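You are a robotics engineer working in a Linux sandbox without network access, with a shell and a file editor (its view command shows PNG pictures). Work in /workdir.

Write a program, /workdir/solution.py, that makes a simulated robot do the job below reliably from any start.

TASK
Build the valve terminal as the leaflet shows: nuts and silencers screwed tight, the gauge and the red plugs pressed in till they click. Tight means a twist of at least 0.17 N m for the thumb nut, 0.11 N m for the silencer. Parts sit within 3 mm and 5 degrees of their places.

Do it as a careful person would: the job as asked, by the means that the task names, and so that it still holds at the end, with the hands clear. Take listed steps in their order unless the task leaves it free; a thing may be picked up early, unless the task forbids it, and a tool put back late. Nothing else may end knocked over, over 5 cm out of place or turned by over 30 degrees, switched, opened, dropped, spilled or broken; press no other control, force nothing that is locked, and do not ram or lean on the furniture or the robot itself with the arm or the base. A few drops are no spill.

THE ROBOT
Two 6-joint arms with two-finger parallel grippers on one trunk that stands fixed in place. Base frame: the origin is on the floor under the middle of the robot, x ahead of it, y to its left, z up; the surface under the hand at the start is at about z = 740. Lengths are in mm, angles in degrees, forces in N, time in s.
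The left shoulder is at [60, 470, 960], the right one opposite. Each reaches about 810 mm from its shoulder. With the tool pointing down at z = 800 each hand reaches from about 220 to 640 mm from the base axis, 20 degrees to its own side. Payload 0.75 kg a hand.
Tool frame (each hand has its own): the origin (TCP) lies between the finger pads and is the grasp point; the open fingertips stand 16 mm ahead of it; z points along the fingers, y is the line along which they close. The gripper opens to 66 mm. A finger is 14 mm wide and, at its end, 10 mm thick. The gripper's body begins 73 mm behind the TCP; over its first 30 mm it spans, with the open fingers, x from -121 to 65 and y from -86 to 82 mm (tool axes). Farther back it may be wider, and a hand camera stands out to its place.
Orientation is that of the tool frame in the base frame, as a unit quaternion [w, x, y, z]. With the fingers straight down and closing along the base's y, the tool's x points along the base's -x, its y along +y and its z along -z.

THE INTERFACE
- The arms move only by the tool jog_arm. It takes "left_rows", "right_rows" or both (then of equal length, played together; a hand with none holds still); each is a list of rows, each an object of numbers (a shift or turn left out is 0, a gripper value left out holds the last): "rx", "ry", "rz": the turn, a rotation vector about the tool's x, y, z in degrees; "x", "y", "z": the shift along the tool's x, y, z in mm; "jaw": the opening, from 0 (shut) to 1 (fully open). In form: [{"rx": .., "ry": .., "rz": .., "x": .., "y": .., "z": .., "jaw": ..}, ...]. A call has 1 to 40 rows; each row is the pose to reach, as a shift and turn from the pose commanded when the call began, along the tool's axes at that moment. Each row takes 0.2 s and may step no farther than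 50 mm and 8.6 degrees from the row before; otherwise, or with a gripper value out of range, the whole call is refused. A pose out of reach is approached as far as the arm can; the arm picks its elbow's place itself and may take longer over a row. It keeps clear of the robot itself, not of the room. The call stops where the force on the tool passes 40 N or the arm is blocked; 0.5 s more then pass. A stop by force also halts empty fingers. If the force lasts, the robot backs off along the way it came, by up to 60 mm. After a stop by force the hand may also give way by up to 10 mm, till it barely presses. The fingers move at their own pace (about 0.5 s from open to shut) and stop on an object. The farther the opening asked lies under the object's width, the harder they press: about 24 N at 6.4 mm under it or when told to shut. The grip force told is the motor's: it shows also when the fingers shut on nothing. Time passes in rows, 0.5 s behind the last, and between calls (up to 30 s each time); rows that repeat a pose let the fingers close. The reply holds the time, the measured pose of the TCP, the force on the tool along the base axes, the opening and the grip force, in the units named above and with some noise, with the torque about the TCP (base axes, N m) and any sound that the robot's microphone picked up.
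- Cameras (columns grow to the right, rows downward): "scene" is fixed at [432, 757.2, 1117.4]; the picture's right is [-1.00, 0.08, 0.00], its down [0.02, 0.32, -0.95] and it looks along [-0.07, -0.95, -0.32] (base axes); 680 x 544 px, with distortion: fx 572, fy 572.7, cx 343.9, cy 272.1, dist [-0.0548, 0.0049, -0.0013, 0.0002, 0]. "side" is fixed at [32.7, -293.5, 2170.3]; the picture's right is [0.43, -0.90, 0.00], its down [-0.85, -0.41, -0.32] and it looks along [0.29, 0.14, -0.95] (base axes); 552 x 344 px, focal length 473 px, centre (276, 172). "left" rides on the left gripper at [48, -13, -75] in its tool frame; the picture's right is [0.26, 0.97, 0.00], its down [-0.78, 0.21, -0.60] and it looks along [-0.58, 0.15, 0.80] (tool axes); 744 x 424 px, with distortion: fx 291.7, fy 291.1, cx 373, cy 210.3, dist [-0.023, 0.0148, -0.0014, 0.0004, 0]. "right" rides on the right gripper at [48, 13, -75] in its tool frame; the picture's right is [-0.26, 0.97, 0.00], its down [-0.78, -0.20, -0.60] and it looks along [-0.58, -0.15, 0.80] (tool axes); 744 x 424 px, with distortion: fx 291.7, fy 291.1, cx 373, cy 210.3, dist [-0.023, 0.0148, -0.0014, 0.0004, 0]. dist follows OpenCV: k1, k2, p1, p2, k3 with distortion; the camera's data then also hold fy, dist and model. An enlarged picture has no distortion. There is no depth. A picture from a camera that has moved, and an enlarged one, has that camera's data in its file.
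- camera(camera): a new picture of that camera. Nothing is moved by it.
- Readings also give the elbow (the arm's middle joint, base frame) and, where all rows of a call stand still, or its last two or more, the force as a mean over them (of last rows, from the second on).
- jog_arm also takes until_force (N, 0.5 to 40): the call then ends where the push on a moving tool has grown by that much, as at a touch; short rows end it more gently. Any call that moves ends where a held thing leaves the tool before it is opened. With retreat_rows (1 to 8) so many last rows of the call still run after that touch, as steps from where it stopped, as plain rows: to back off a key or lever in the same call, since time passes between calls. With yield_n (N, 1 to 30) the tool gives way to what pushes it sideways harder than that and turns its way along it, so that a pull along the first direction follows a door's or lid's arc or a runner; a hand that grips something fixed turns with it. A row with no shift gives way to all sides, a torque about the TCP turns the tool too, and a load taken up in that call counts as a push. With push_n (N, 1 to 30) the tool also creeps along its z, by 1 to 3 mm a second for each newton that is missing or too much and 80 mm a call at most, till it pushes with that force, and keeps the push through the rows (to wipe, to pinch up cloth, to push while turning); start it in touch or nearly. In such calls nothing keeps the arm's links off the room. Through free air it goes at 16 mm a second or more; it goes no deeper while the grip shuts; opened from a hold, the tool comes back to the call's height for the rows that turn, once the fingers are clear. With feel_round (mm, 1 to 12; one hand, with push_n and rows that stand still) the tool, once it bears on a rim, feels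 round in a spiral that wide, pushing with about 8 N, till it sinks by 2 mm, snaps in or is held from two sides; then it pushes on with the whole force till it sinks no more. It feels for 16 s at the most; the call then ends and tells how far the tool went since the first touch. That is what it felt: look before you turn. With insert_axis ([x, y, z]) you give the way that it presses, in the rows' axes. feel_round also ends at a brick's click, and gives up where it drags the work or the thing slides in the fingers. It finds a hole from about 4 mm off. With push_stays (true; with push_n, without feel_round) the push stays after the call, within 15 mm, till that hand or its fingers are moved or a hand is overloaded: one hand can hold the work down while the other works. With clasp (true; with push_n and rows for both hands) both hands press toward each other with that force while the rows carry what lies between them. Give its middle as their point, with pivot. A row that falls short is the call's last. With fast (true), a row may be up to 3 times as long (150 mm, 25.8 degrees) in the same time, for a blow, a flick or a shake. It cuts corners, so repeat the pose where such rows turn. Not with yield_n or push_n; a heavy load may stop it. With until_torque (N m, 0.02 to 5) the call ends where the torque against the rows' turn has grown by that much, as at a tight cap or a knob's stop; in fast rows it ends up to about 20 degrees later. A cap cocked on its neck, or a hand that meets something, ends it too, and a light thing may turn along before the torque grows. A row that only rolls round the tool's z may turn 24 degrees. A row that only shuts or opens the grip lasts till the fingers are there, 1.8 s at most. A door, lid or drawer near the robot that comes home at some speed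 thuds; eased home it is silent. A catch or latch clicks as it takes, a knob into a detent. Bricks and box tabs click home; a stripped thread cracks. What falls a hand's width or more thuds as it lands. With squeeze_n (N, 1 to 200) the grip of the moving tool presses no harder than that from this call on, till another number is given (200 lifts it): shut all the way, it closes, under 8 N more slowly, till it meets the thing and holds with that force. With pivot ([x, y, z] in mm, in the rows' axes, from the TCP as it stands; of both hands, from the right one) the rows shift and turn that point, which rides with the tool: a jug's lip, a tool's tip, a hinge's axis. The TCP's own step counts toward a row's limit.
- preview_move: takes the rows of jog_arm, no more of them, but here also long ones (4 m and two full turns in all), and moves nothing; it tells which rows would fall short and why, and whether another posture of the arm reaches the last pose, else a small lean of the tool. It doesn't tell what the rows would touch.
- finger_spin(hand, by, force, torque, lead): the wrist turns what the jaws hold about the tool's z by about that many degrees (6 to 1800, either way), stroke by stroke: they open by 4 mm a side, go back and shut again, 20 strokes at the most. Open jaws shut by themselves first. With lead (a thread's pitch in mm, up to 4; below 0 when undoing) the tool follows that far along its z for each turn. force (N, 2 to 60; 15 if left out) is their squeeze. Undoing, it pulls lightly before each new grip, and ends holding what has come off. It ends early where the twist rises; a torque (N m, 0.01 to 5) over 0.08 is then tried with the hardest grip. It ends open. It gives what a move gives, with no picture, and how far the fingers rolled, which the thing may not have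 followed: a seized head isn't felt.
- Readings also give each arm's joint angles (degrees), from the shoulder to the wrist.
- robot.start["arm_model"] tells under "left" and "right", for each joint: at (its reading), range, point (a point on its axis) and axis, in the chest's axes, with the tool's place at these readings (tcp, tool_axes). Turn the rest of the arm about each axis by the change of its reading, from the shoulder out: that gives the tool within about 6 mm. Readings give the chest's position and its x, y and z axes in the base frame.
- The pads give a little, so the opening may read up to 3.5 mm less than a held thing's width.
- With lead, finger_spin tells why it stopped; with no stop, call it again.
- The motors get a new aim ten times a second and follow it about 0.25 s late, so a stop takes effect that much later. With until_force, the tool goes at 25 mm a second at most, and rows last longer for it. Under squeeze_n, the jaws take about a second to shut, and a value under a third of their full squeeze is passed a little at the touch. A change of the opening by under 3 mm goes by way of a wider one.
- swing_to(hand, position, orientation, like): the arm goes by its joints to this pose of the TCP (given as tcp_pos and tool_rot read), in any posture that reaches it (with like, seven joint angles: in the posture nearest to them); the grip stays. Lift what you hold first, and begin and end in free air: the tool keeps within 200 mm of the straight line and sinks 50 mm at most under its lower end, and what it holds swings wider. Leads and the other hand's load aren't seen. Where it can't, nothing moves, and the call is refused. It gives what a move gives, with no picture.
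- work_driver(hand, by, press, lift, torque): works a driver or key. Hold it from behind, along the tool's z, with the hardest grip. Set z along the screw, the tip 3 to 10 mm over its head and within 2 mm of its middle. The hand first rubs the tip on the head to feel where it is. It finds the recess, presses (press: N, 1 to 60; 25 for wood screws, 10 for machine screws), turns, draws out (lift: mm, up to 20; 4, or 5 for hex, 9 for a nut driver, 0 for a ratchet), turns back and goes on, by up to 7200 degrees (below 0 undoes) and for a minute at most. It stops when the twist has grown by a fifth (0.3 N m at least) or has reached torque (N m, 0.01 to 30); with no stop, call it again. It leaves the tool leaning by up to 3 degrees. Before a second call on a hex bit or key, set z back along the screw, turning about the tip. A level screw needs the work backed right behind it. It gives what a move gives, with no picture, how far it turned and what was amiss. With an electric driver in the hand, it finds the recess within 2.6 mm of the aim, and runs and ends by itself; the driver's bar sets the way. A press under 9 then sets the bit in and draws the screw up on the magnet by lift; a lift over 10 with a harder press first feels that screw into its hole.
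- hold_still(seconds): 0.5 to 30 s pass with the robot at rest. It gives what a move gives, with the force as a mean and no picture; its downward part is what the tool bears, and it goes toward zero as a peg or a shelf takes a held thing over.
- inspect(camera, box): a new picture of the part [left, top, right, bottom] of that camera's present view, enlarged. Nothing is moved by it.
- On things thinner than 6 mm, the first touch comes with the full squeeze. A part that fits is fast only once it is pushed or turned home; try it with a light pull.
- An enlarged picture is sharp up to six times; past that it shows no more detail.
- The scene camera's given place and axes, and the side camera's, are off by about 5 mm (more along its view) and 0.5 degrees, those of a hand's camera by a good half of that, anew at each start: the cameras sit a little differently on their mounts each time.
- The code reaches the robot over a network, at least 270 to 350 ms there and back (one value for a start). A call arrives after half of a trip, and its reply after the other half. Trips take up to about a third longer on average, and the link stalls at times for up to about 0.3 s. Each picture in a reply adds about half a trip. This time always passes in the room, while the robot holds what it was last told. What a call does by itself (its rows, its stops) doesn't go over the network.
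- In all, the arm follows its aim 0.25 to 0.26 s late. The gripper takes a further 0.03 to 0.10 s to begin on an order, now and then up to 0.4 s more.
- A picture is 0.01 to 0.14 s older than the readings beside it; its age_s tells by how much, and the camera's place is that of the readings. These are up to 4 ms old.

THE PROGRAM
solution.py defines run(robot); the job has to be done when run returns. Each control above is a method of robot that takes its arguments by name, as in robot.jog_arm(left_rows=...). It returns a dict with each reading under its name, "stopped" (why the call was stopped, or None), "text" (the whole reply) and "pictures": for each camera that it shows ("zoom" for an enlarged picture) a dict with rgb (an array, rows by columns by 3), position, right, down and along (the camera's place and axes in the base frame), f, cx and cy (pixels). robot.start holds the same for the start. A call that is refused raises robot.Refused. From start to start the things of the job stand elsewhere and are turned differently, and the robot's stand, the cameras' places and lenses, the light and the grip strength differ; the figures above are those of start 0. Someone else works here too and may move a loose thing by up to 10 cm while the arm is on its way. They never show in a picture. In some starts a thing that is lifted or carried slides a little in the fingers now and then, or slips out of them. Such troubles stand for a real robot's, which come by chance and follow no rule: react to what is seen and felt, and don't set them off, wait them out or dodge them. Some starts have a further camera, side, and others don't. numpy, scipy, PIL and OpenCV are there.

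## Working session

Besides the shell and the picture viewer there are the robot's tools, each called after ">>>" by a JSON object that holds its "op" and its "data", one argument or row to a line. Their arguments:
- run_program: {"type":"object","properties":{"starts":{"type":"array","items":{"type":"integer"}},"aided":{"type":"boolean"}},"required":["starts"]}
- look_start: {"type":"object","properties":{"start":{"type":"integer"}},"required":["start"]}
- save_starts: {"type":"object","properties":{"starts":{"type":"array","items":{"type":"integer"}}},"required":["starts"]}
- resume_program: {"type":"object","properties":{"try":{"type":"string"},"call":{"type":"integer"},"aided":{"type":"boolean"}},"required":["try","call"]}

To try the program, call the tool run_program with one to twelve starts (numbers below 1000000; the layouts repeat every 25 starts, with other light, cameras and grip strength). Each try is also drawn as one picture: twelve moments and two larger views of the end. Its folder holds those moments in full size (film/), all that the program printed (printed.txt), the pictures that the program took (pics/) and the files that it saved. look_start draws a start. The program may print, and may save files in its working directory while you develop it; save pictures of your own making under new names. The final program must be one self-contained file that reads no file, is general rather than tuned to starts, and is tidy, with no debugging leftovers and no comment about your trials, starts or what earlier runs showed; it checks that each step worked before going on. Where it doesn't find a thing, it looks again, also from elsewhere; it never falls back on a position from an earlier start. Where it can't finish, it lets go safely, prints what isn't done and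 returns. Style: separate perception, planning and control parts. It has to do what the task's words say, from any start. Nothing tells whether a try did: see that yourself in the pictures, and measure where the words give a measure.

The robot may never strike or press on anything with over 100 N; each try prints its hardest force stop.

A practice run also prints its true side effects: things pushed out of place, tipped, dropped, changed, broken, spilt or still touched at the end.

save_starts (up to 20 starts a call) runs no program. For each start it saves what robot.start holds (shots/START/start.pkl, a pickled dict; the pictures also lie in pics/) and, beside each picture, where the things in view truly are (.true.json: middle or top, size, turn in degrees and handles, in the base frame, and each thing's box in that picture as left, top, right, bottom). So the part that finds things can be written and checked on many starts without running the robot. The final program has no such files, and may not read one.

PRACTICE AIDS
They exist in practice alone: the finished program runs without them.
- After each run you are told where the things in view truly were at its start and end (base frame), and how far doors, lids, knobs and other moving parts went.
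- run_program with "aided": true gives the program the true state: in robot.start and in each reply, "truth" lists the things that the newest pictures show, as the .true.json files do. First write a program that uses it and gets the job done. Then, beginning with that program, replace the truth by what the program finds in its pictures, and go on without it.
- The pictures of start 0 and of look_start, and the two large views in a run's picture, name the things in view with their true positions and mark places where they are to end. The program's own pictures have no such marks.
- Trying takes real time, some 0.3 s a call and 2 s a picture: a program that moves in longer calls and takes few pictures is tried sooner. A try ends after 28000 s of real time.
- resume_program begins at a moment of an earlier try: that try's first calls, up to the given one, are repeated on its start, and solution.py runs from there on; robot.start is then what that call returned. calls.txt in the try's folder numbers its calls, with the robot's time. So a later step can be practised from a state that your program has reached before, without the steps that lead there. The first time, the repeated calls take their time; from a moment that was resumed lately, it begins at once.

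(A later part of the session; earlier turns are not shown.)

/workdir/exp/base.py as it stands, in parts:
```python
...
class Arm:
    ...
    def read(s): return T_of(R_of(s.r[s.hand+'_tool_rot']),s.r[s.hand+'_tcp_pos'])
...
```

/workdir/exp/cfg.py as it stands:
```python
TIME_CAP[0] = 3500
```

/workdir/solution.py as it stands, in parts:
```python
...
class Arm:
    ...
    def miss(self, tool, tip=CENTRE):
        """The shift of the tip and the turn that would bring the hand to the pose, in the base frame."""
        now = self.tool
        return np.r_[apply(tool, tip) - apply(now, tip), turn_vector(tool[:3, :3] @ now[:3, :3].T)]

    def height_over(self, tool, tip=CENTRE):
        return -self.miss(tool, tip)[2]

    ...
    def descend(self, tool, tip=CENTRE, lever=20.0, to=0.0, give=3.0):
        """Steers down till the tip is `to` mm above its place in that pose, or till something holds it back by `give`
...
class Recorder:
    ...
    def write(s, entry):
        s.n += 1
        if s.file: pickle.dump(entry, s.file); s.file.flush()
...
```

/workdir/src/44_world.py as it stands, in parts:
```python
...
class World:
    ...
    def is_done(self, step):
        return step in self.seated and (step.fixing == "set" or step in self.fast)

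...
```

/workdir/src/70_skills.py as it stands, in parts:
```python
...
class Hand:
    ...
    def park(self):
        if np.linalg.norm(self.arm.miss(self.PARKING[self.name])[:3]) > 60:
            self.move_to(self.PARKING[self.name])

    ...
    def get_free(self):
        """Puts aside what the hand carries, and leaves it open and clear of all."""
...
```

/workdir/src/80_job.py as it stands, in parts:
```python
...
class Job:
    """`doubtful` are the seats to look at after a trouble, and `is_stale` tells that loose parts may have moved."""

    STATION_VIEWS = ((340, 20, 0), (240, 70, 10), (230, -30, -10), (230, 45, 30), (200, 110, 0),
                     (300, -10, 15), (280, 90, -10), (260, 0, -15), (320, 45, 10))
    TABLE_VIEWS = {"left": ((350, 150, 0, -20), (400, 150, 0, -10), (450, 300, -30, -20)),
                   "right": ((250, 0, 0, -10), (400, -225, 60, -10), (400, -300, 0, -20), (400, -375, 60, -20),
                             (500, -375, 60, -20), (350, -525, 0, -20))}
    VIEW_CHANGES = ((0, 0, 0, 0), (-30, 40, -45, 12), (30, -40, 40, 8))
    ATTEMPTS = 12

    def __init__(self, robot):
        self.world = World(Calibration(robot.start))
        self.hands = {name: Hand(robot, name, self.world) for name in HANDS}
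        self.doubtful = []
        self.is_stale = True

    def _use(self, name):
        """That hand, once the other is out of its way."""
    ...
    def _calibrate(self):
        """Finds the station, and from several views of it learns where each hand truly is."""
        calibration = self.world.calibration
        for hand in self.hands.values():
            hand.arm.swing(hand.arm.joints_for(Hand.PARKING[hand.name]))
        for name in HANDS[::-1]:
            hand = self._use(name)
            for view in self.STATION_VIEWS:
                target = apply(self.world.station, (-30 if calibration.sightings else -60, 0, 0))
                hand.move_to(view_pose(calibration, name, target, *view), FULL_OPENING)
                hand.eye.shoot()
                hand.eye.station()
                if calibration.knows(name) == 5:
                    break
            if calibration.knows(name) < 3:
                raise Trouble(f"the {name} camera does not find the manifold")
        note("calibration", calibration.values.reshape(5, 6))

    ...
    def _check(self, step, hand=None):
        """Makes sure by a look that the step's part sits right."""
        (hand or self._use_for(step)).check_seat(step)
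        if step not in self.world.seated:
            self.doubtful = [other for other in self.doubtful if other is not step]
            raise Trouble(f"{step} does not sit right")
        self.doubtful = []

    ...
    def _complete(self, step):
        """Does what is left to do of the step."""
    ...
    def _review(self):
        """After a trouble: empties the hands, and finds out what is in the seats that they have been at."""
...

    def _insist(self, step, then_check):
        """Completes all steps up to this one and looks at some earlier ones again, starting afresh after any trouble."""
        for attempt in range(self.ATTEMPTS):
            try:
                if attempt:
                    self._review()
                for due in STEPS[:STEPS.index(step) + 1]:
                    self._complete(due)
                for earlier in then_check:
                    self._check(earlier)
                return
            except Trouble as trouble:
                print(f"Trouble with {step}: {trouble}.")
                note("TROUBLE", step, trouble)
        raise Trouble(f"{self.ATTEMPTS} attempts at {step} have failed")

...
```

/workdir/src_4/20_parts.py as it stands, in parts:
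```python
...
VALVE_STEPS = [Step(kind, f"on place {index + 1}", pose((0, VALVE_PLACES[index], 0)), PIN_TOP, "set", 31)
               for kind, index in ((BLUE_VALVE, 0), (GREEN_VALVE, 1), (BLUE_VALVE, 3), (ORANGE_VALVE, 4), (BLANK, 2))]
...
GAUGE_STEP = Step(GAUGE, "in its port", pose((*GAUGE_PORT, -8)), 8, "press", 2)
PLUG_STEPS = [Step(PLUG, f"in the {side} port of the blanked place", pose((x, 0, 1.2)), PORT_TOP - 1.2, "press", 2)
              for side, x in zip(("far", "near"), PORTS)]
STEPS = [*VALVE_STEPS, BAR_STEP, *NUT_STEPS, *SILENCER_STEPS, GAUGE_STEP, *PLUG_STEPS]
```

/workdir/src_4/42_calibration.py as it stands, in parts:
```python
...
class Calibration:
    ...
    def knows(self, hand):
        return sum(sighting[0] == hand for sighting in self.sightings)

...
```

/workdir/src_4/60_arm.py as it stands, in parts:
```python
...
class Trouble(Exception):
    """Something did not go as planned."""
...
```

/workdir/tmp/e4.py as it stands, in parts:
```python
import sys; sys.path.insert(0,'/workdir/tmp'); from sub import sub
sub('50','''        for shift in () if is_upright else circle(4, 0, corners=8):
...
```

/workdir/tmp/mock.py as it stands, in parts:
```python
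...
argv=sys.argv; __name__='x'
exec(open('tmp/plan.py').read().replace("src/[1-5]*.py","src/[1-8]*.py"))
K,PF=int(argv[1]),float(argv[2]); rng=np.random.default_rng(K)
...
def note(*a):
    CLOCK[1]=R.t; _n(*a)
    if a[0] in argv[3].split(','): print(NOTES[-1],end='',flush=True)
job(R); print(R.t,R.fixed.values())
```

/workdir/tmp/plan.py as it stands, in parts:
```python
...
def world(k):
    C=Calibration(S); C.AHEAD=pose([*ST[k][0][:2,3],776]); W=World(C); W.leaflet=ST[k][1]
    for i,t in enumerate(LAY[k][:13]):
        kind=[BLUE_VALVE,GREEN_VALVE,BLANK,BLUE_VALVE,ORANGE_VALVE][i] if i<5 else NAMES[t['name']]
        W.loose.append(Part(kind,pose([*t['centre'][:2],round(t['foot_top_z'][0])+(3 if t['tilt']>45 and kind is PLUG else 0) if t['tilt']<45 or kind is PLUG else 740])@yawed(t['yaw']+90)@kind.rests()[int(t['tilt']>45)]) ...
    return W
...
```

```bash
cd /workdir; cat src/35*.py src/37*.py src/42*.py
```

```text
# ======================================================================================
# Perception: finding loose things in wide pictures
# ======================================================================================

PALETTE = np.array([MAT, ALUMINIUM, GREY, DARK, BLACK, WHITE, BLUE, GREEN, ORANGE, RED, BRASS, OLIVE, BRONZE], float)
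SHADES = np.array([(0.62, 1.45), (0.25, 1.3), (0.28, 1.3), (0.25, 1.7), (0.2, 2.0), (0.4, 1.2)] + 7 * [(0.33, 1.3)])
WORST_MISFIT = 90
UNKNOWN = -1


def palette_indices(colours):
    return np.linalg.norm(np.asarray(colours, float)[..., None, :] - PALETTE, axis=-1).argmin(-1)


def colour_misfits(rgb):
    """How badly each colour of the palette explains each pixel, in any shade that the light may give it."""
    rgb = cv2.GaussianBlur(rgb.astype(np.float32), (0, 0), 0.6)
    power = np.sum(rgb ** 2, 2)
    misfits = []
    for colour, shades in zip(PALETTE.astype(np.float32), SHADES.astype(np.float32)):
        along, strength = rgb @ colour, colour @ colour
        shade = np.clip(along / strength, *shades)
        doubt = 3 + 0.017 * np.sqrt(power) + 0.17 * shade * max(0, np.linalg.norm(colour - colour.mean()) - 20)
        misfits.append(np.clip(10 * (power - 2 * shade * along + shade ** 2 * strength) / doubt ** 2, 0, WORST_MISFIT))
    return np.array(misfits).astype(np.uint8)


class View:
    """A wide picture, with what each pixel should show of the things that are known so far."""

    def __init__(self, picture, camera):
        self.picture, self.camera, self.eye = picture, camera, camera[:3, 3]
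        self.misfits = colour_misfits(picture.rgb)
        self.depth = np.full(picture.rgb.shape[:2], np.inf, np.float32)
        self.expected = np.full(picture.rgb.shape[:2], UNKNOWN, np.int8)
        self._background = None

    def add(self, body, colours_known=True):
        seen = Body(body.shape, inverse(self.camera) @ body.frame)
        corners, size = apply(seen.frame, body.shape.corners), self.picture.size
        outline = self.picture.project(corners) if corners[:, 2].min() > 1 else np.array([0 * size, size])
        (left, top), (right, bottom) = (np.clip([outline.min(0), outline.max(0) + 2], 0, size) // 2).astype(int)
        if right <= left or bottom <= top or corners[:, 2].max() < 1:
            return
        hits = cast_rays([seen], self.picture.rays(2 * grid(range(top, bottom), range(left, right))[:, ::-1] + 0.5))
        colours = palette_indices(body.shape.colours)[hits.solid] if colours_known else np.full(len(hits.solid), UNKNOWN)
        depth, colours = (values.reshape(bottom - top, -1).repeat(2, 0).repeat(2, 1) for values in (hits.depth, colours))
        window = np.s_[2 * top:2 * bottom, 2 * left:2 * right]
        nearer = depth < self.depth[window]
        self.depth[window][nearer], self.expected[window][nearer] = depth[nearer], colours[nearer]
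        self._background = None

    @property
    def background(self):
        """How badly the known things explain each pixel; below zero where nothing can be told."""
        if self._background is None:
            self._background = np.full(self.expected.shape, WORST_MISFIT, np.int16)
            for index in np.unique(self.expected):
                reach = 11 if index == UNKNOWN else 5
                near = cv2.dilate((self.expected == index).astype(np.uint8), np.ones((reach, reach), np.uint8)) > 0
                self._background[near] = np.minimum(self._background[near],
                                                    -1 if index == UNKNOWN else self.misfits[index][near])
            self._background[[0, -1]] = self._background[:, [0, -1]] = -1
        return self._background

    def gains(self, x, y, z, colours):
        """For points in the camera's frame: how much better these colours would explain them, and which of them show."""
        picture = self.picture
        scale = np.float32(picture.f) / np.maximum(z, 1)
        u, v = (np.clip(values * scale + np.float32(centre + 0.5), 0, size - 1).astype(np.int32)
                for values, centre, size in zip((x, y), picture.centre, picture.size))
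        pixel = v * picture.size[0] + u
        shown = (z < self.depth.take(pixel) + 6) & (self.background.take(pixel) >= 0)
        return (self.background.take(pixel) - self.misfits.take(pixel + colours * self.depth.size)) * shown, shown

    def shows(self, points):
        return self.gains(*apply(inverse(self.camera), points).T, 0)[1]

    def evidence(self, points, colours, shifts):
        """For each shift: how much better points of these colours would explain the picture, and how many show."""
        rotation = self.camera[:3, :3]
        gain, shown = self.gains(*(((points - self.eye) @ rotation).T[:, None].astype(np.float32)
                                   + (shifts @ rotation).T[..., None].astype(np.float32)), colours)
        return gain.sum(-1) / WORST_MISFIT, shown.sum(-1)

    def blobs(self, shape):
        """Directions from the eye toward the patches in this shape's colour that nothing known explains."""
        mask = self.misfits[palette_indices(shape.colours[0])] < 0.35 * WORST_MISFIT
        mask &= self.background > 0.6 * WORST_MISFIT
        _, _, stats, middles = cv2.connectedComponentsWithStats(mask.astype(np.uint8))
        u, v = middles[1:].round().astype(int).T
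        area = stats[1:, 4] * (np.minimum(self.depth[v, u], 600) / self.picture.f) ** 2
        chosen = (area > 45) & (area < 2500 + 8 * shape.radius ** 2) & (stats[1:, 4] > 14)
        return self.picture.rays(middles[1:][chosen]) @ self.camera[:3, :3].T


@functools.cache
def surface_points(shape, direction, step):
    """Points of the shape that show along a direction, `step` mm apart across it, and their colours."""
    along = unit(np.array(direction))
    across = turn_between(Z, along)[:, :2].T
    reach = 1.1 * np.abs((shape.corners - shape.middle) @ across.T).max(0)
    rays = 400 * along + grid(span(reach[0], step), span(reach[1], step)) @ across
    eye = shape.middle - 400 * along
    depth, solid, _ = shape.cast(eye, rays)
    hit = solid >= 0
    return eye + rays[hit] * depth[hit, None], palette_indices(shape.colours)[solid[hit]]


@dataclass
class Match:
    """A pose of a thing; `score` is the area (mm²) of the pictures that it explains, `quality` the share."""
    frame: np.ndarray
    score: float
    quality: float


def best_match(views, shape, frames, shifts, step):
    """The best of these poses of the shape, each tried at all of the level shifts."""
    best = Match(frames[0], -np.inf, 0.0)
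    for frame in frames:
        gain, shown, whole = np.zeros(len(shifts)), np.zeros(len(shifts)), 1
        for view in views:
            direction = np.round(5 * unit(shape.middle - (view.eye - frame[:3, 3]) @ frame[:3, :3]))
            points, colours = surface_points(shape, tuple(direction), step)
            more = view.evidence(apply(frame, points), colours, shifts)
            gain, shown, whole = gain + more[0], shown + more[1], max(whole, len(points))
        index = gain.argmax()
        if gain[index] * step ** 2 > best.score:
            best = Match(moved(frame, shifts[index]), gain[index] * step ** 2, gain[index] / max(shown[index], whole))
    return best


def refined(views, shape, match, yaws, reach, step):
    """The best pose near a match."""
    middle = apply(match.frame, shape.middle)
    frames = [pose(middle) @ yawed(yaw) @ moved(match.frame, -middle) for yaw in yaws]
    return best_match(views, shape, frames, grid(span(reach, reach / 3), span(reach, reach / 3), [0]), step)


def clearest(views, point, count):
    """The views that show the most round this point, from the nearest."""
    around = point + grid(span(16, 8), span(16, 8), [0])
    merits = np.array([view.shows(around).mean() ** 2 / np.linalg.norm(point - view.eye) for view in views])
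    return [views[index] for index in np.argsort(-merits)[:count] if merits[index] > 0]


def match_at_rest(views, kind, rest, eye, ray, level):
    """The best pose of a part that rests that way on the level, with its first solid on the ray."""
    shape, on_end = kind.shape, kind.is_round and abs(rest[2, 2]) > 0.9
    turn_step, step = (6, 3.0) if kind is BAR else (20, max(1.8, shape.radius / 11))
    frames = [yawed(yaw) @ rest for yaw in ([0] if on_end else range(0, 180 if kind is BAR else 360, turn_step))]
    keys = [apply(frame, shape.centres[0]) for frame in frames]
    frames = [moved(frame, eye + ray * (level + key[2] - eye[2]) / ray[2] - key) for frame, key in zip(frames, keys)]
    match = best_match(views, shape, frames, grid(span(8, 4), span(8, 4), [0]), step)
    for scale in (1.0, 0.5):
        if kind is BAR:
            match = best_match(views, shape, [match.frame], np.outer(span(90, 5), match.frame[:3, 1]), step)
        match = refined(views, shape, match, [0] if on_end else scale * span(turn_step / 2, turn_step / 4), 5 * scale, step)
    return match


def match_at_blob(views, kind, eye, ray, level):
    """The pose at rest on that level in which a part of this kind best explains a patch of its colour.

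    Standing upright is favoured, and tried again where another rest does better."""
    matches = []
    views = clearest(views, eye + ray * (level + 15 - eye[2]) / ray[2], 3)
    for rest in kind.rests():
        matches.append(match_at_rest(views, kind, rest, eye, ray, level))
        if matches[-1].quality > (0.72 if kind.is_round else 0.5):
            break
    best = max(matches, key=lambda match: match.score)
    if best is matches[0]:
        return best
    again = match_at_rest(views, kind, kind.rests()[0], apply(best.frame, kind.shape.centres[0]), -Z, level)
    standing = max(matches[0], again, key=lambda match: match.score)
    return standing if 1.25 * standing.score > best.score else best


def still_shows(views, shape, frame):
    """Whether the views show the shape in that pose, within a few mm."""
    views = clearest(views, apply(frame, shape.middle), 3)
    return refined(views, shape, Match(frame, 0, 0), [0], 6, 2.0).quality > 0.45


def find_parts(views, kind, count, levels_under, mirages):
    """Poses of at most `count` parts of this kind, which then count as known in the views.

    `levels_under(eye, ray)` gives the heights of the faces on which a thing seen that way may rest.
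    `mirages` are places where a closer look has shown no such part; what seems to lie there is taken last."""
    def trust(match):
        middle = apply(match.frame, kind.shape.middle)
        return match.quality * 0.2 ** sum(np.linalg.norm(middle - mirage) < 20 for mirage in mirages)

    blobs = [(view.eye, ray) for view in views for ray in view.blobs(kind.shape) if ray[2] < -0.1]
    blobs.sort(key=lambda blob: unit(blob[1])[2])
    matches, tried = [], []
    for eye, ray in blobs:
        if sum(trust(match) > 0.55 for match in matches) >= 2 * count:
            break
        if any(np.linalg.norm(np.cross(unit(ray), point - eye)) < reach for point, reach in tried):
            continue
        for level in levels_under(eye, ray):
            match = match_at_blob(views, kind, eye, ray, level)
            tried.append((eye + ray * (level + 15 - eye[2]) / ray[2], 8))
            if match.quality > 0.3:
                matches.append(match)
            if match.quality > 0.5:
                tried.append((apply(match.frame, kind.shape.centres[0]), kind.shape.radii[0] * 0.8))
    found = []
    while matches and len(found) < count:
        match = matches.pop(int(np.argmax([match.score * trust(match) for match in matches])))
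        middle = apply(match.frame, kind.shape.middle)
        again = best_match(clearest(views, middle, 5), kind.shape, [match.frame], np.zeros((1, 3)), 2.0)
        note('match', kind.name, middle, match.frame[2, :3], heading(match.frame[:, 0]), match.score, match.quality, again.quality)
        if again.quality > 0.3:
            found.append(match.frame)
            for view in views:
                view.add(Body(kind.shape, match.frame))
    return found


def bar_slide(picture, frame, others):
    """How far a bar whose long edges fit must slide along itself to cover the brass that the picture shows."""
    half = int(BAR.shape.corners[:, 1].max())
    seen = apply(frame, grid((-5.5, 5.5), span(half + 70, 1), [10]))
    pixels = picture.project(seen)
    shown = picture.shows(pixels, 2) & (seen[:, 2] > 15) & (cast_rays(others, picture.rays(pixels)).depth > seen[:, 2] - 8)
    bright, reddish, bluish = picture.colours_at(pixels[None], 1)[0].T
    is_brass = (bluish < -0.22 * bright) & (np.abs(reddish - 0.15 * bright) < 0.25 * bright)
    votes = (shown * np.where(is_brass, 1, -1)).reshape(2, -1).sum(0)
    slides = span(70, 1)
    return slides[np.argmax(np.convolve(votes, np.ones(2 * half + 1), "valid") - 0.3 * np.abs(slides))]


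def find_leaflet(views, station):
    """The leaflet's pose; it stands somewhere behind the manifold and faces the robot."""
    behind = station @ pose((370, -60, -MANIFOLD_HEIGHT))
    match = best_match(views, LEAFLET, [behind @ yawed(yaw) for yaw in span(36, 9)],
                       grid(span(140, 20), span(300, 30), [0]), 25)
    for scale in (1.0, 0.5, 0.2):
        match = refined(views, LEAFLET, match, scale * span(6, 2), 24 * scale, 12)
    note('leaflet', match.frame[:3, 3], heading(match.frame[:, 0]), match.quality)
    return match.frame if match.quality > 0.15 else None


# ======================================================================================
# Perception: how a part lies that may have tumbled any way
# ======================================================================================

DIRECTIONS = spiral(500)


@functools.cache
def looks_of(shape, count):
    """For each of the directions about so many points that show, their colours and the area of each."""
    step = 2 * np.sqrt(np.mean([len(surface_points(shape, tuple(along), 2.0)[0]) for along in spiral(12)]) / count)
    looks = [np.c_[surface_points(shape, tuple(along), step)] for along in DIRECTIONS]
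    table = np.zeros((len(looks), max(map(len, looks)), 5), np.float32)
    for row, look in zip(table, looks):
        row[:len(look), :4], row[:len(look), 4] = look, step ** 2
    return table[..., :3].copy(), table[..., 3].astype(np.int32), table[..., 4].copy()


def areas_explained(views, shape, frames, count):
    """The area of the views that the shape explains in each pose, judged by so many points, and the area that shows."""
    points, colours, areas = looks_of(shape, count)
    totals = np.zeros((2, len(frames)))
    for view in views:
        seen = (inverse(view.camera) @ frames).astype(np.float32)
        side = np.argmax((apply(seen, shape.middle[None]) @ seen[:, :3, :3])[:, 0] @ DIRECTIONS.T, axis=1)
        placed = seen[:, :3, :3] @ np.swapaxes(points[side], 1, 2) + seen[:, :3, 3:]
        totals += np.sum(view.gains(*np.swapaxes(placed, 0, 1), colours[side]) * areas[side], axis=2)
    return totals[0] / WORST_MISFIT, totals[1]


class PoseSearch:
    """Tries many poses of a part round a guess, and shakes the best ones less and less for as long as they improve."""

    ROUNDS = ((5.0, 16, 50), (4.0, 16, 50), (3.0, 24, 150), (2.2, 24, 150), (1.6, 40, 150), (1.2, 60, 400), (0.7, 60, 400))

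    def __init__(self, views, kind, guess):
        self.views, self.kind, self.shape, self.guess = views, kind, kind.shape, guess
        self.random = np.random.default_rng(0)

    def _scores(self, frames, count):
        sunk = TABLE_TOP - 1 - self.shape.lowest(frames)
        return areas_explained(self.views, self.shape, frames, count)[0] * np.clip(1 - 0.03 * sunk, 0, 1)

    def _scattered(self, rotations):
        """Poses with these rotations round the guess, most of them on its level and some higher up."""
        count, shape = len(rotations), self.shape
        middles = apply(self.guess, shape.middle) + self.random.normal(0, 10, (count, 3))
        frames = pose(middles, rotations) @ pose(-shape.middle)
        heights = (self.random.random(count) < 0.3) * self.random.exponential(8, count)
        return raised(frames, shape.lowest(self.guess) - shape.lowest(frames) + heights)

    def _shaken(self, frames, size, axes):
        """The poses shifted, and turned about these axes, by about that many mm."""
        shifts, turns = self.random.normal(0, size, (2, len(frames), 3))
        rotations = Rotation.from_rotvec(turns * axes / min(self.shape.radius, 60)).as_matrix() @ frames[:, :3, :3]
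        return pose(apply(frames, self.shape.middle[None])[:, 0] + 0.6 * shifts, rotations) @ pose(-self.shape.middle)

    def _best_apart(self, frames, scores, count):
        """The best poses that are all turned differently."""
        frames = frames[np.argsort(-scores)]
        axes = unit(frames[:, :3, 2 * self.kind.is_round:3].reshape(len(frames), -1))
        is_left, chosen = np.ones(len(frames), bool), []
        while is_left.any() and len(chosen) < count:
            chosen.append(is_left.argmax())
            is_left &= axes @ axes[chosen[-1]] < (0.985 if count > 12 else 0.95)
        return frames[chosen]

    def _climb(self, frames, axes, count):
        """So many good poses that grow out of these."""
        scores = self._scores(frames, self.ROUNDS[0][2])
        for size, tries, points in self.ROUNDS:
            frames = self._best_apart(frames, scores, int(count * (1 + 2 * size ** 2)))
            frames = np.r_[frames, self._shaken(np.tile(frames, (tries, 1, 1)), size, axes)].reshape(tries + 1, -1, 4, 4)
            scores = self._scores(frames.reshape(-1, 4, 4), points).reshape(tries + 1, -1)
            frames, scores = frames[scores.argmax(0), np.arange(frames.shape[1])], scores.max(0)
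        return self._best_apart(frames, scores, count)

    def matches(self):
        """The poses that the views leave open: the best ones of each rest, and of a part that is propped up anyhow."""
        found = [self._climb(self._scattered(about(Z, self.random.uniform(0, 360, 1500)) @ rest[:3, :3]), Z, 2)
                 for rest in self.kind.rests()]
        anyhow = np.r_[self._scattered(Rotation.random(6000, self.random).as_matrix()), np.concatenate(found),
                       self._shaken(np.tile(self.guess, (2000, 1, 1)), 8, 1)]
        frames = np.concatenate(found + [self._climb(anyhow, 1, 4)])
        scores, shown = areas_explained(self.views, self.shape, frames, 400)
        return [Match(frame, score, score / max(area, 1)) for frame, score, area in zip(frames, scores, shown)
                if score > max(0.85 * scores.max(), 0)]


# ======================================================================================
# Perception: where the hands and their cameras truly are
# ======================================================================================

def read_pose(reply, hand):
    w, x, y, z = reply[hand + "_tool_rot"]
    return pose(reply[hand + "_tcp_pos"], Rotation.from_quat([x, y, z, w]).as_matrix())


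class Calibration:
    """Each joint's offset, each camera's shift on its mount and the manifold's pose, from sightings of the manifold."""

    ARM_DOUBT = (1.5, 1.5, 2.0, 4.0, 4.0, 4.0, 2.5, 2.5, 2.5, 0.3, 0.3, 0.3)
    MANIFOLD_DOUBT = (200.0, 200.0, 1.0, 0.005, 0.005, 20.0)
    AHEAD = pose((400, -60, TABLE_TOP + MANIFOLD_HEIGHT))
    MISFIT = spread(0.3, 0.3, 0.3, 0.12, 0.12, 0.1)

    def __init__(self, start):
        self.linkages = {hand: Linkage(hand, start) for hand in HANDS}
        self.nominal_mounts = {hand: inverse(read_pose(start, hand)) @ Picture(start["pictures"][hand]).frame
                               for hand in HANDS}
        self.prior = spread(*(2 * self.ARM_DOUBT + self.MANIFOLD_DOUBT))
        self.covariance = self.prior
        self.values = np.zeros(30)
        self.sightings = []

    def offsets(self, hand):
        return self.values[12 * HANDS.index(hand):][:6]

    def mount(self, hand):
        return self.nominal_mounts[hand] @ twist_pose(self.values[12 * HANDS.index(hand) + 6:][:6])

    def tool(self, hand, joints):
        return self.linkages[hand].forward(joints + self.offsets(hand))

    def joints_for(self, hand, tools):
        return self.linkages[hand].backward(tools) - self.offsets(hand)

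    def camera(self, hand, joints):
        return self.tool(hand, joints) @ self.mount(hand)

    def joints_of_picture(self, hand, picture, near):
        return self.linkages[hand].backward(picture.frame @ inverse(self.nominal_mounts[hand]), near)

    def knows(self, hand):
        return sum(sighting[0] == hand for sighting in self.sightings)

    @property
    def station(self):
        return self.AHEAD @ twist_pose(self.values[24:])

    def _predict(self, hand, joints):
        """The manifold's pose in the camera's frame, and how each value moves it in its own frame."""
        seen = inverse(self.camera(hand, joints)) @ self.station
        jacobian = np.zeros((6, 30))
        first = 12 * HANDS.index(hand)
        twists = self.linkages[hand].twists(joints + self.offsets(hand))
        jacobian[:, first:first + 6] = -adjoint(inverse(self.station)) @ twists
        jacobian[:, first + 6:first + 12] = -adjoint(inverse(seen))
        jacobian[:, 24:] = np.eye(6)
        return seen, jacobian

    def expect(self, hand, joints):
        """The manifold's pose in the camera's frame, with its covariance."""
        seen, jacobian = self._predict(hand, joints)
        return seen, jacobian @ self.covariance @ jacobian.T + 4 * self.MISFIT

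    def learn(self, hand, joints, fit):
        weight = np.linalg.inv(np.linalg.inv(fit.information + 1e-6 * np.eye(6)) + self.MISFIT)
        self.sightings.append((hand, joints, fit.frame, weight))
        for _ in range(6):
            information = np.linalg.inv(self.prior)
            pull = -information @ self.values
            for hand, joints, frame, weight in self.sightings:
                seen, jacobian = self._predict(hand, joints)
                miss = pose_twist(inverse(seen) @ frame)
                if len(self.sightings) > 8:
                    weight = weight / (1 + miss @ weight @ miss / 30)
                information += jacobian.T @ weight @ jacobian
                pull += jacobian.T @ weight @ miss
            self.covariance = np.linalg.inv(information)
            step = self.covariance @ pull
            self.values = self.values + step
            if np.abs(step).max() < 0.2:
                break


def onto_level(picture, camera, pixels, height):
    """Where the rays through the pixels meet the level plane at that height."""
    rays = picture.rays(np.asarray(pixels, float)) @ camera[:3, :3].T
    return camera[:3, 3] + rays * ((height - camera[2, 3]) / np.minimum(rays[..., 2:], -1e-3))


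def find_port_grid(picture, camera):
    """The manifold's pose in the camera's frame, from the two rows of blue ports; None when they don't show."""
    red, green, blue = np.moveaxis(picture.rgb.astype(np.float32) + 8, 2, 0)
    mask = (blue > 1.4 * red) & (blue > 1.12 * green) & (blue > 60)
    stats = cv2.connectedComponentsWithStats(mask.astype(np.uint8))[2][1:]
    whole = picture.shows(stats[:, :2], 1) & picture.shows(stats[:, :2] + stats[:, 2:4], 1)
    stats = stats[whole & (stats[:, 4] > 15) & (stats[:, 4] < 2500)]
    pixels = stats[:, :2] + (stats[:, 2:4] - 1) / 2
    top = TABLE_TOP + MANIFOLD_HEIGHT
    spots = onto_level(picture, camera, pixels, top + PORT_TOP) @ [1, 1j, 0]
    ports = grid(PORTS, VALVE_PLACES, [PORT_TOP - 0.5])
    gaskets = grid((-12, 4, 20), VALVE_PLACES, [0])[None] + 6 * Y
    pattern = (ports - ports[0]) @ [1, 1j, 0]
    lens = np.array([[picture.f, 0, picture.centre[0]], [0, picture.f, picture.centre[1]], [0, 0, 1]])
    best, darkest = None, 0.9
    for first, last in itertools.permutations(spots, 2):
        scale = (last - first) / pattern[4]
        misses = np.abs((first + scale * pattern)[:, None] - spots)
        met = misses.min(1) < 6
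        if not 0.7 < abs(scale) < 1.4 or met.sum() < 9:
            continue
        guess = inverse(camera) @ pose((first.real, first.imag, top)) @ yawed(np.angle(scale, True)) @ pose(-ports[0])
        vector, shift = cv2.solvePnPRefineLM(ports[met], pixels[misses.argmin(1)[met]], lens, None,
                                             cv2.Rodrigues(guess[:3, :3])[0], guess[:3, 3:].copy())
        frame = pose(shift[:, 0], cv2.Rodrigues(vector)[0])
        brightness = np.mean(picture.colours_at(picture.project(apply(frame, gaskets)), 1)[..., 0])
        beside = np.mean(picture.colours_at(picture.project(apply(frame, gaskets + 8 * Y)), 0.5)[..., 0])
        if brightness / beside < darkest:
            best, darkest = frame, brightness / beside
    return best
```

```bash
cd /workdir; grep -l Traceback runs/02[5-9]*/notes.txt runs/03*/notes.txt; cat > tmp/e5.py <<'EOF'
import sys; sys.path.insert(0,'/workdir/tmp'); from sub import sub
old=open('/workdir/src/80_job.py').read()
a=old.index('    def _insist(self'); 
sub('80',old[a:],'''    def _advance_to(self, step):
        """Completes all steps up to this one, and looks again at those earlier ones that it may have upset."""
        for due in STEPS[:STEPS.index(step) + 1]:
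            self._complete(due)
        for earlier in self.SECOND_LOOKS.get(step, ()):
            self._check(earlier)

    def _insist(self, what, work):
        """Does a piece of work, starting afresh after whatever goes wrong."""
        for attempt in range(self.ATTEMPTS):
            try:
                if attempt:
                    self._review()
                return work()
            except Exception as trouble:
                print(f"Trouble with {what}: {trouble}.")
                note("TROUBLE", what, trouble, "" if isinstance(trouble, Trouble) else traceback.format_exc())
        raise Trouble(f"{self.ATTEMPTS} attempts at {what} have failed")

    def build(self):
        self._insist("finding the manifold", self._calibrate)
        for step in STEPS:
            self._insist(step, functools.partial(self._advance_to, step))

    def finish(self):
        """Leaves the hands empty and clear, and tells what isn't done."""
        for hand in sorted(self.hands.values(), key=lambda hand: hand.part is None):
            for _ in range(3):
                try:
                    hand.get_free()
                    hand.park()
                    break
                except Exception as trouble:
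                    print(f"Trouble while clearing up: {trouble}.")
        for step in STEPS:
            if not self.world.is_done(step):
                print(f"Not done: {step}" + (" is in place but was not found fast." if step in self.world.seated else "."))
        if all(map(self.world.is_done, STEPS)):
            print("The valve terminal is built.")


def run(robot):
    job = Job(robot)
    try:
        job.build()
    except Trouble as trouble:
        print(f"Stopped: {trouble}.")
    job.finish()
''')
sub('80','''    ATTEMPTS = 12
''','''    SECOND_LOOKS = {VALVE_STEPS[-1]: VALVE_STEPS[:-1], PLUG_STEPS[-1]: [GAUGE_STEP, PLUG_STEPS[0]]}
    ATTEMPTS = 12
''')
sub('80','''                if calibration.knows(name) == 5:''','''                if calibration.knows(name) >= 5:''')
EOF
python3 tmp/e5.py; echo 'job = run
def run(robot): dev_run(robot, job)' > exp/main.py; sed -i 's/^job(R); print/run(R); print/' tmp/mock.py
(time ./py tmp/plan.py 20 11) > tmp/p_new.txt 2>&1 & (sed 's#src/\[1-5\]#src_4/[1-5]#' tmp/plan.py > tmp/plan_old.py; time ./py tmp/plan_old.py 20 11) > tmp/p_old.txt 2>&1; wait; cat tmp/p_new.txt tmp/p_old.txt
```

```text
runs/029_start139/notes.txt
391 220
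20 107s cla 19 R37/e39~-10r>37/e55 L22/e95>22/e58 | thu 6 R29/e102>29/e49 L0/e101>0/e59 | winfar -126..-27
11 112s ora 10 L45/e51>45/e85 R29/e40>29/e94 | cla 15 R30/e43~-40>30/e72 R7/e106>7/e65 | thu 6 R29/e98>29/e49 L0/e102>0/e60 | thu 8 R37/e121>37/e70 R0/e101>0/e81 | winfar -123..-24

real	3m41.694s
user	3m30.717s
sys	0m3.097s
391 220
20 102s cla 19 L45/e47~30>45/e73 L22/e107>22/e58 | thu 6 R29/e102>29/e49 L0/e101>0/e59 | winfar -126..-27
11 91s ora 10 L45/e51>45/e85 R29/e40>29/e94 | cla 15 R30/e43~-40>30/e72 R7/e106>7/e65 | thu 6 R29/e98>29/e49 L0/e102>0/e60 | thu 8 R37/e121>37/e70 R0/e101>0/e81 | winfar -123..-24

real	3m14.886s
user	3m3.596s
sys	0m5.602s
```

```bash
cd /workdir; cat > mkfinal <<'EOF'
#!/usr/bin/env python3
# builds the final solution.py from src, without the development notes
import glob, re, ast, sys
text = ''.join(open(f).read() for f in sorted(glob.glob('/workdir/src/[1-8]*.py')))
out = []
for line in text.split('\n'):
    if re.match(r'\s*note(_fit|_truth)?\(', line):
        if re.search(r'descend\(|\.steer\(|\.swing\(', line): sys.exit('note with effect: ' + line)
        continue
    out.append(line)
text = '\n'.join(out)
text = open('/workdir/src/00_head.txt').read() + text
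ast.parse(text)
assert not re.search(r'\bnote(_fit|_truth)?\(|traceback', text)
open(sys.argv[1] if len(sys.argv) > 1 else '/workdir/solution.py', 'w').write(text)
print(len(text.split('\n')), 'lines; longest', max(map(len, text.split('\n'))))
EOF
chmod +x mkfinal
cat > src/00_head.txt <<'EOF'
"""Builds the valve terminal of the leaflet with two arms and the cameras on their hands.

Perception fits models of the manifold and the parts to the pictures, and learns from the manifold where the hands
truly are. Planning finds clear ways, grasps and stops for a regrasp. Control moves the soft arms, sets, screws and
presses the parts in, and checks each step before the next.
"""

EOF
python3 - <<'EOF'
import sys; sys.path.insert(0,'/workdir/tmp'); from sub import sub
sub('70','''        note("set down", self.arm.descend(tool, self.tip, self.lever, to=-doubt, give=1.5))
''','''        self.arm.descend(tool, self.tip, self.lever, to=-doubt, give=1.5)
        note("set down", self.arm.height_over(tool, self.tip))
''')
sub('70','''        height = self.arm.descend(tool, self.tip, self.lever, to=step.entry - 3, give=1.5)
        note("press", height, self.arm.miss(tool, self.tip))
''','''        self.arm.descend(tool, self.tip, self.lever, to=step.entry - 3, give=1.5)
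        note("press", self.arm.miss(tool, self.tip))
''')
EOF
./mkfinal tmp/final_test.py; python3 -m pyflakes tmp/final_test.py 2>&1 | head; grep -n "^\s*note" src/*.py | grep -v "arm.miss\|pose_twist" | cut -c1-170; echo 'TIME_CAP[0] = 4000' > exp/cfg.py; time ./py tmp/mock.py 2 0.03 "TROUBLE,DONE" | cut -c1-200
```

```text
2742 lines; longest 129
python3.13: No module named pyflakes
src/35_detect.py:218:        note('match', kind.name, middle, match.frame[2, :3], heading(match.frame[:, 0]), match.score, match.quality, again.quality)
src/35_detect.py:246:    note('leaflet', match.frame[:3, 3], heading(match.frame[:, 0]), match.quality)
src/46_eye.py:29:        note_fit(self, shape, back @ guess, fit, self._in_view(others))
src/46_eye.py:42:            note("slide", slide)
src/46_eye.py:75:        note("studied", kind.name, angle_between(frame[:3, 2], Z), match.score, match.quality, [round(float(s), 2) for _, s in fits], merit)
src/46_eye.py:144:        note_truth("loose", part.kind, frame, self)
src/46_eye.py:167:        note_truth("held", kind, frame, self)
src/46_eye.py:178:        note_truth("seat", step.kind, frame, self)
src/60_arm.py:181:        note("arrive", self.miss(tool, tip), self.joints - goal, self.joints - self.aim)
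src/60_arm.py:199:        note("steer", self.miss(tool, tip))
src/70_skills.py:79:        note_truth("study", part.kind, frame, self.eye)
src/70_skills.py:152:        note("set down", self.arm.height_over(tool, self.tip))
src/70_skills.py:189:            note("first stroke", angle, strokes.first, strokes.last, self.arm.twist)
src/70_skills.py:354:            note("eased", self.height)
src/80_job.py:58:        note("calibration", calibration.values.reshape(5, 6))
src/80_job.py:70:            note("stock", [(part.kind.name, *part.middle.round().tolist()) for part in self.world.loose])
src/80_job.py:140:        note("DONE", step)
src/80_job.py:172:        note("TIGHT", step, is_tight)
src/80_job.py:219:                note("TROUBLE", what, trouble, "" if isinstance(trouble, Trouble) else traceback.format_exc())
Trouble with the blue valve on place 1: the blue valve does not show in the fingers.
[0 146] TROUBLE the blue valve on place 1 the blue valve does not show in the fingers 
[0 278] DONE the blue valve on place 1
[0 386] DONE the green valve on place 2
Trouble with the blue valve on place 4: the left arm did not get where it should (the held thing left the tool).
[0 409] TROUBLE the blue valve on place 4 the left arm did not get where it should (the held thing left the tool) 
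[0 589] DONE the blue valve on place 4
[0 710] DONE the orange valve on place 5
Trouble with the blanking block on place 3: the left arm did not get where it should (the held thing left the tool).
[0 748] TROUBLE the blanking block on place 3 the left arm did not get where it should (the held thing left the tool) 
[0 921] DONE the blanking block on place 3
[0 1057] DONE the clamp bar over the studs
[0 1185] DONE the thumb nut on the left stud
[0 1300] DONE the thumb nut on the right stud
[0 1784] DONE the silencer in the far exhaust
[0 2075] DONE the silencer in the near exhaust
[0 2231] DONE the gauge in its port
[0 2318] DONE the red plug in the far port of the blanked place
[0 2434] DONE the red plug in the near port of the blanked place
The valve terminal is built.
2448.981666213356 dict_values([np.float64(2.799511086932524e-05), 0, np.float64(9.70604126586573e-05), np.float64(3.128689691832184e-05)])
real	3m9.680s
user	3m5.457s
sys	0m3.293s
```

```bash
cd /workdir; ./mk exp/cfg.py; rm -rf src_5; cp -r src src_5
```

```text
(no output)
```

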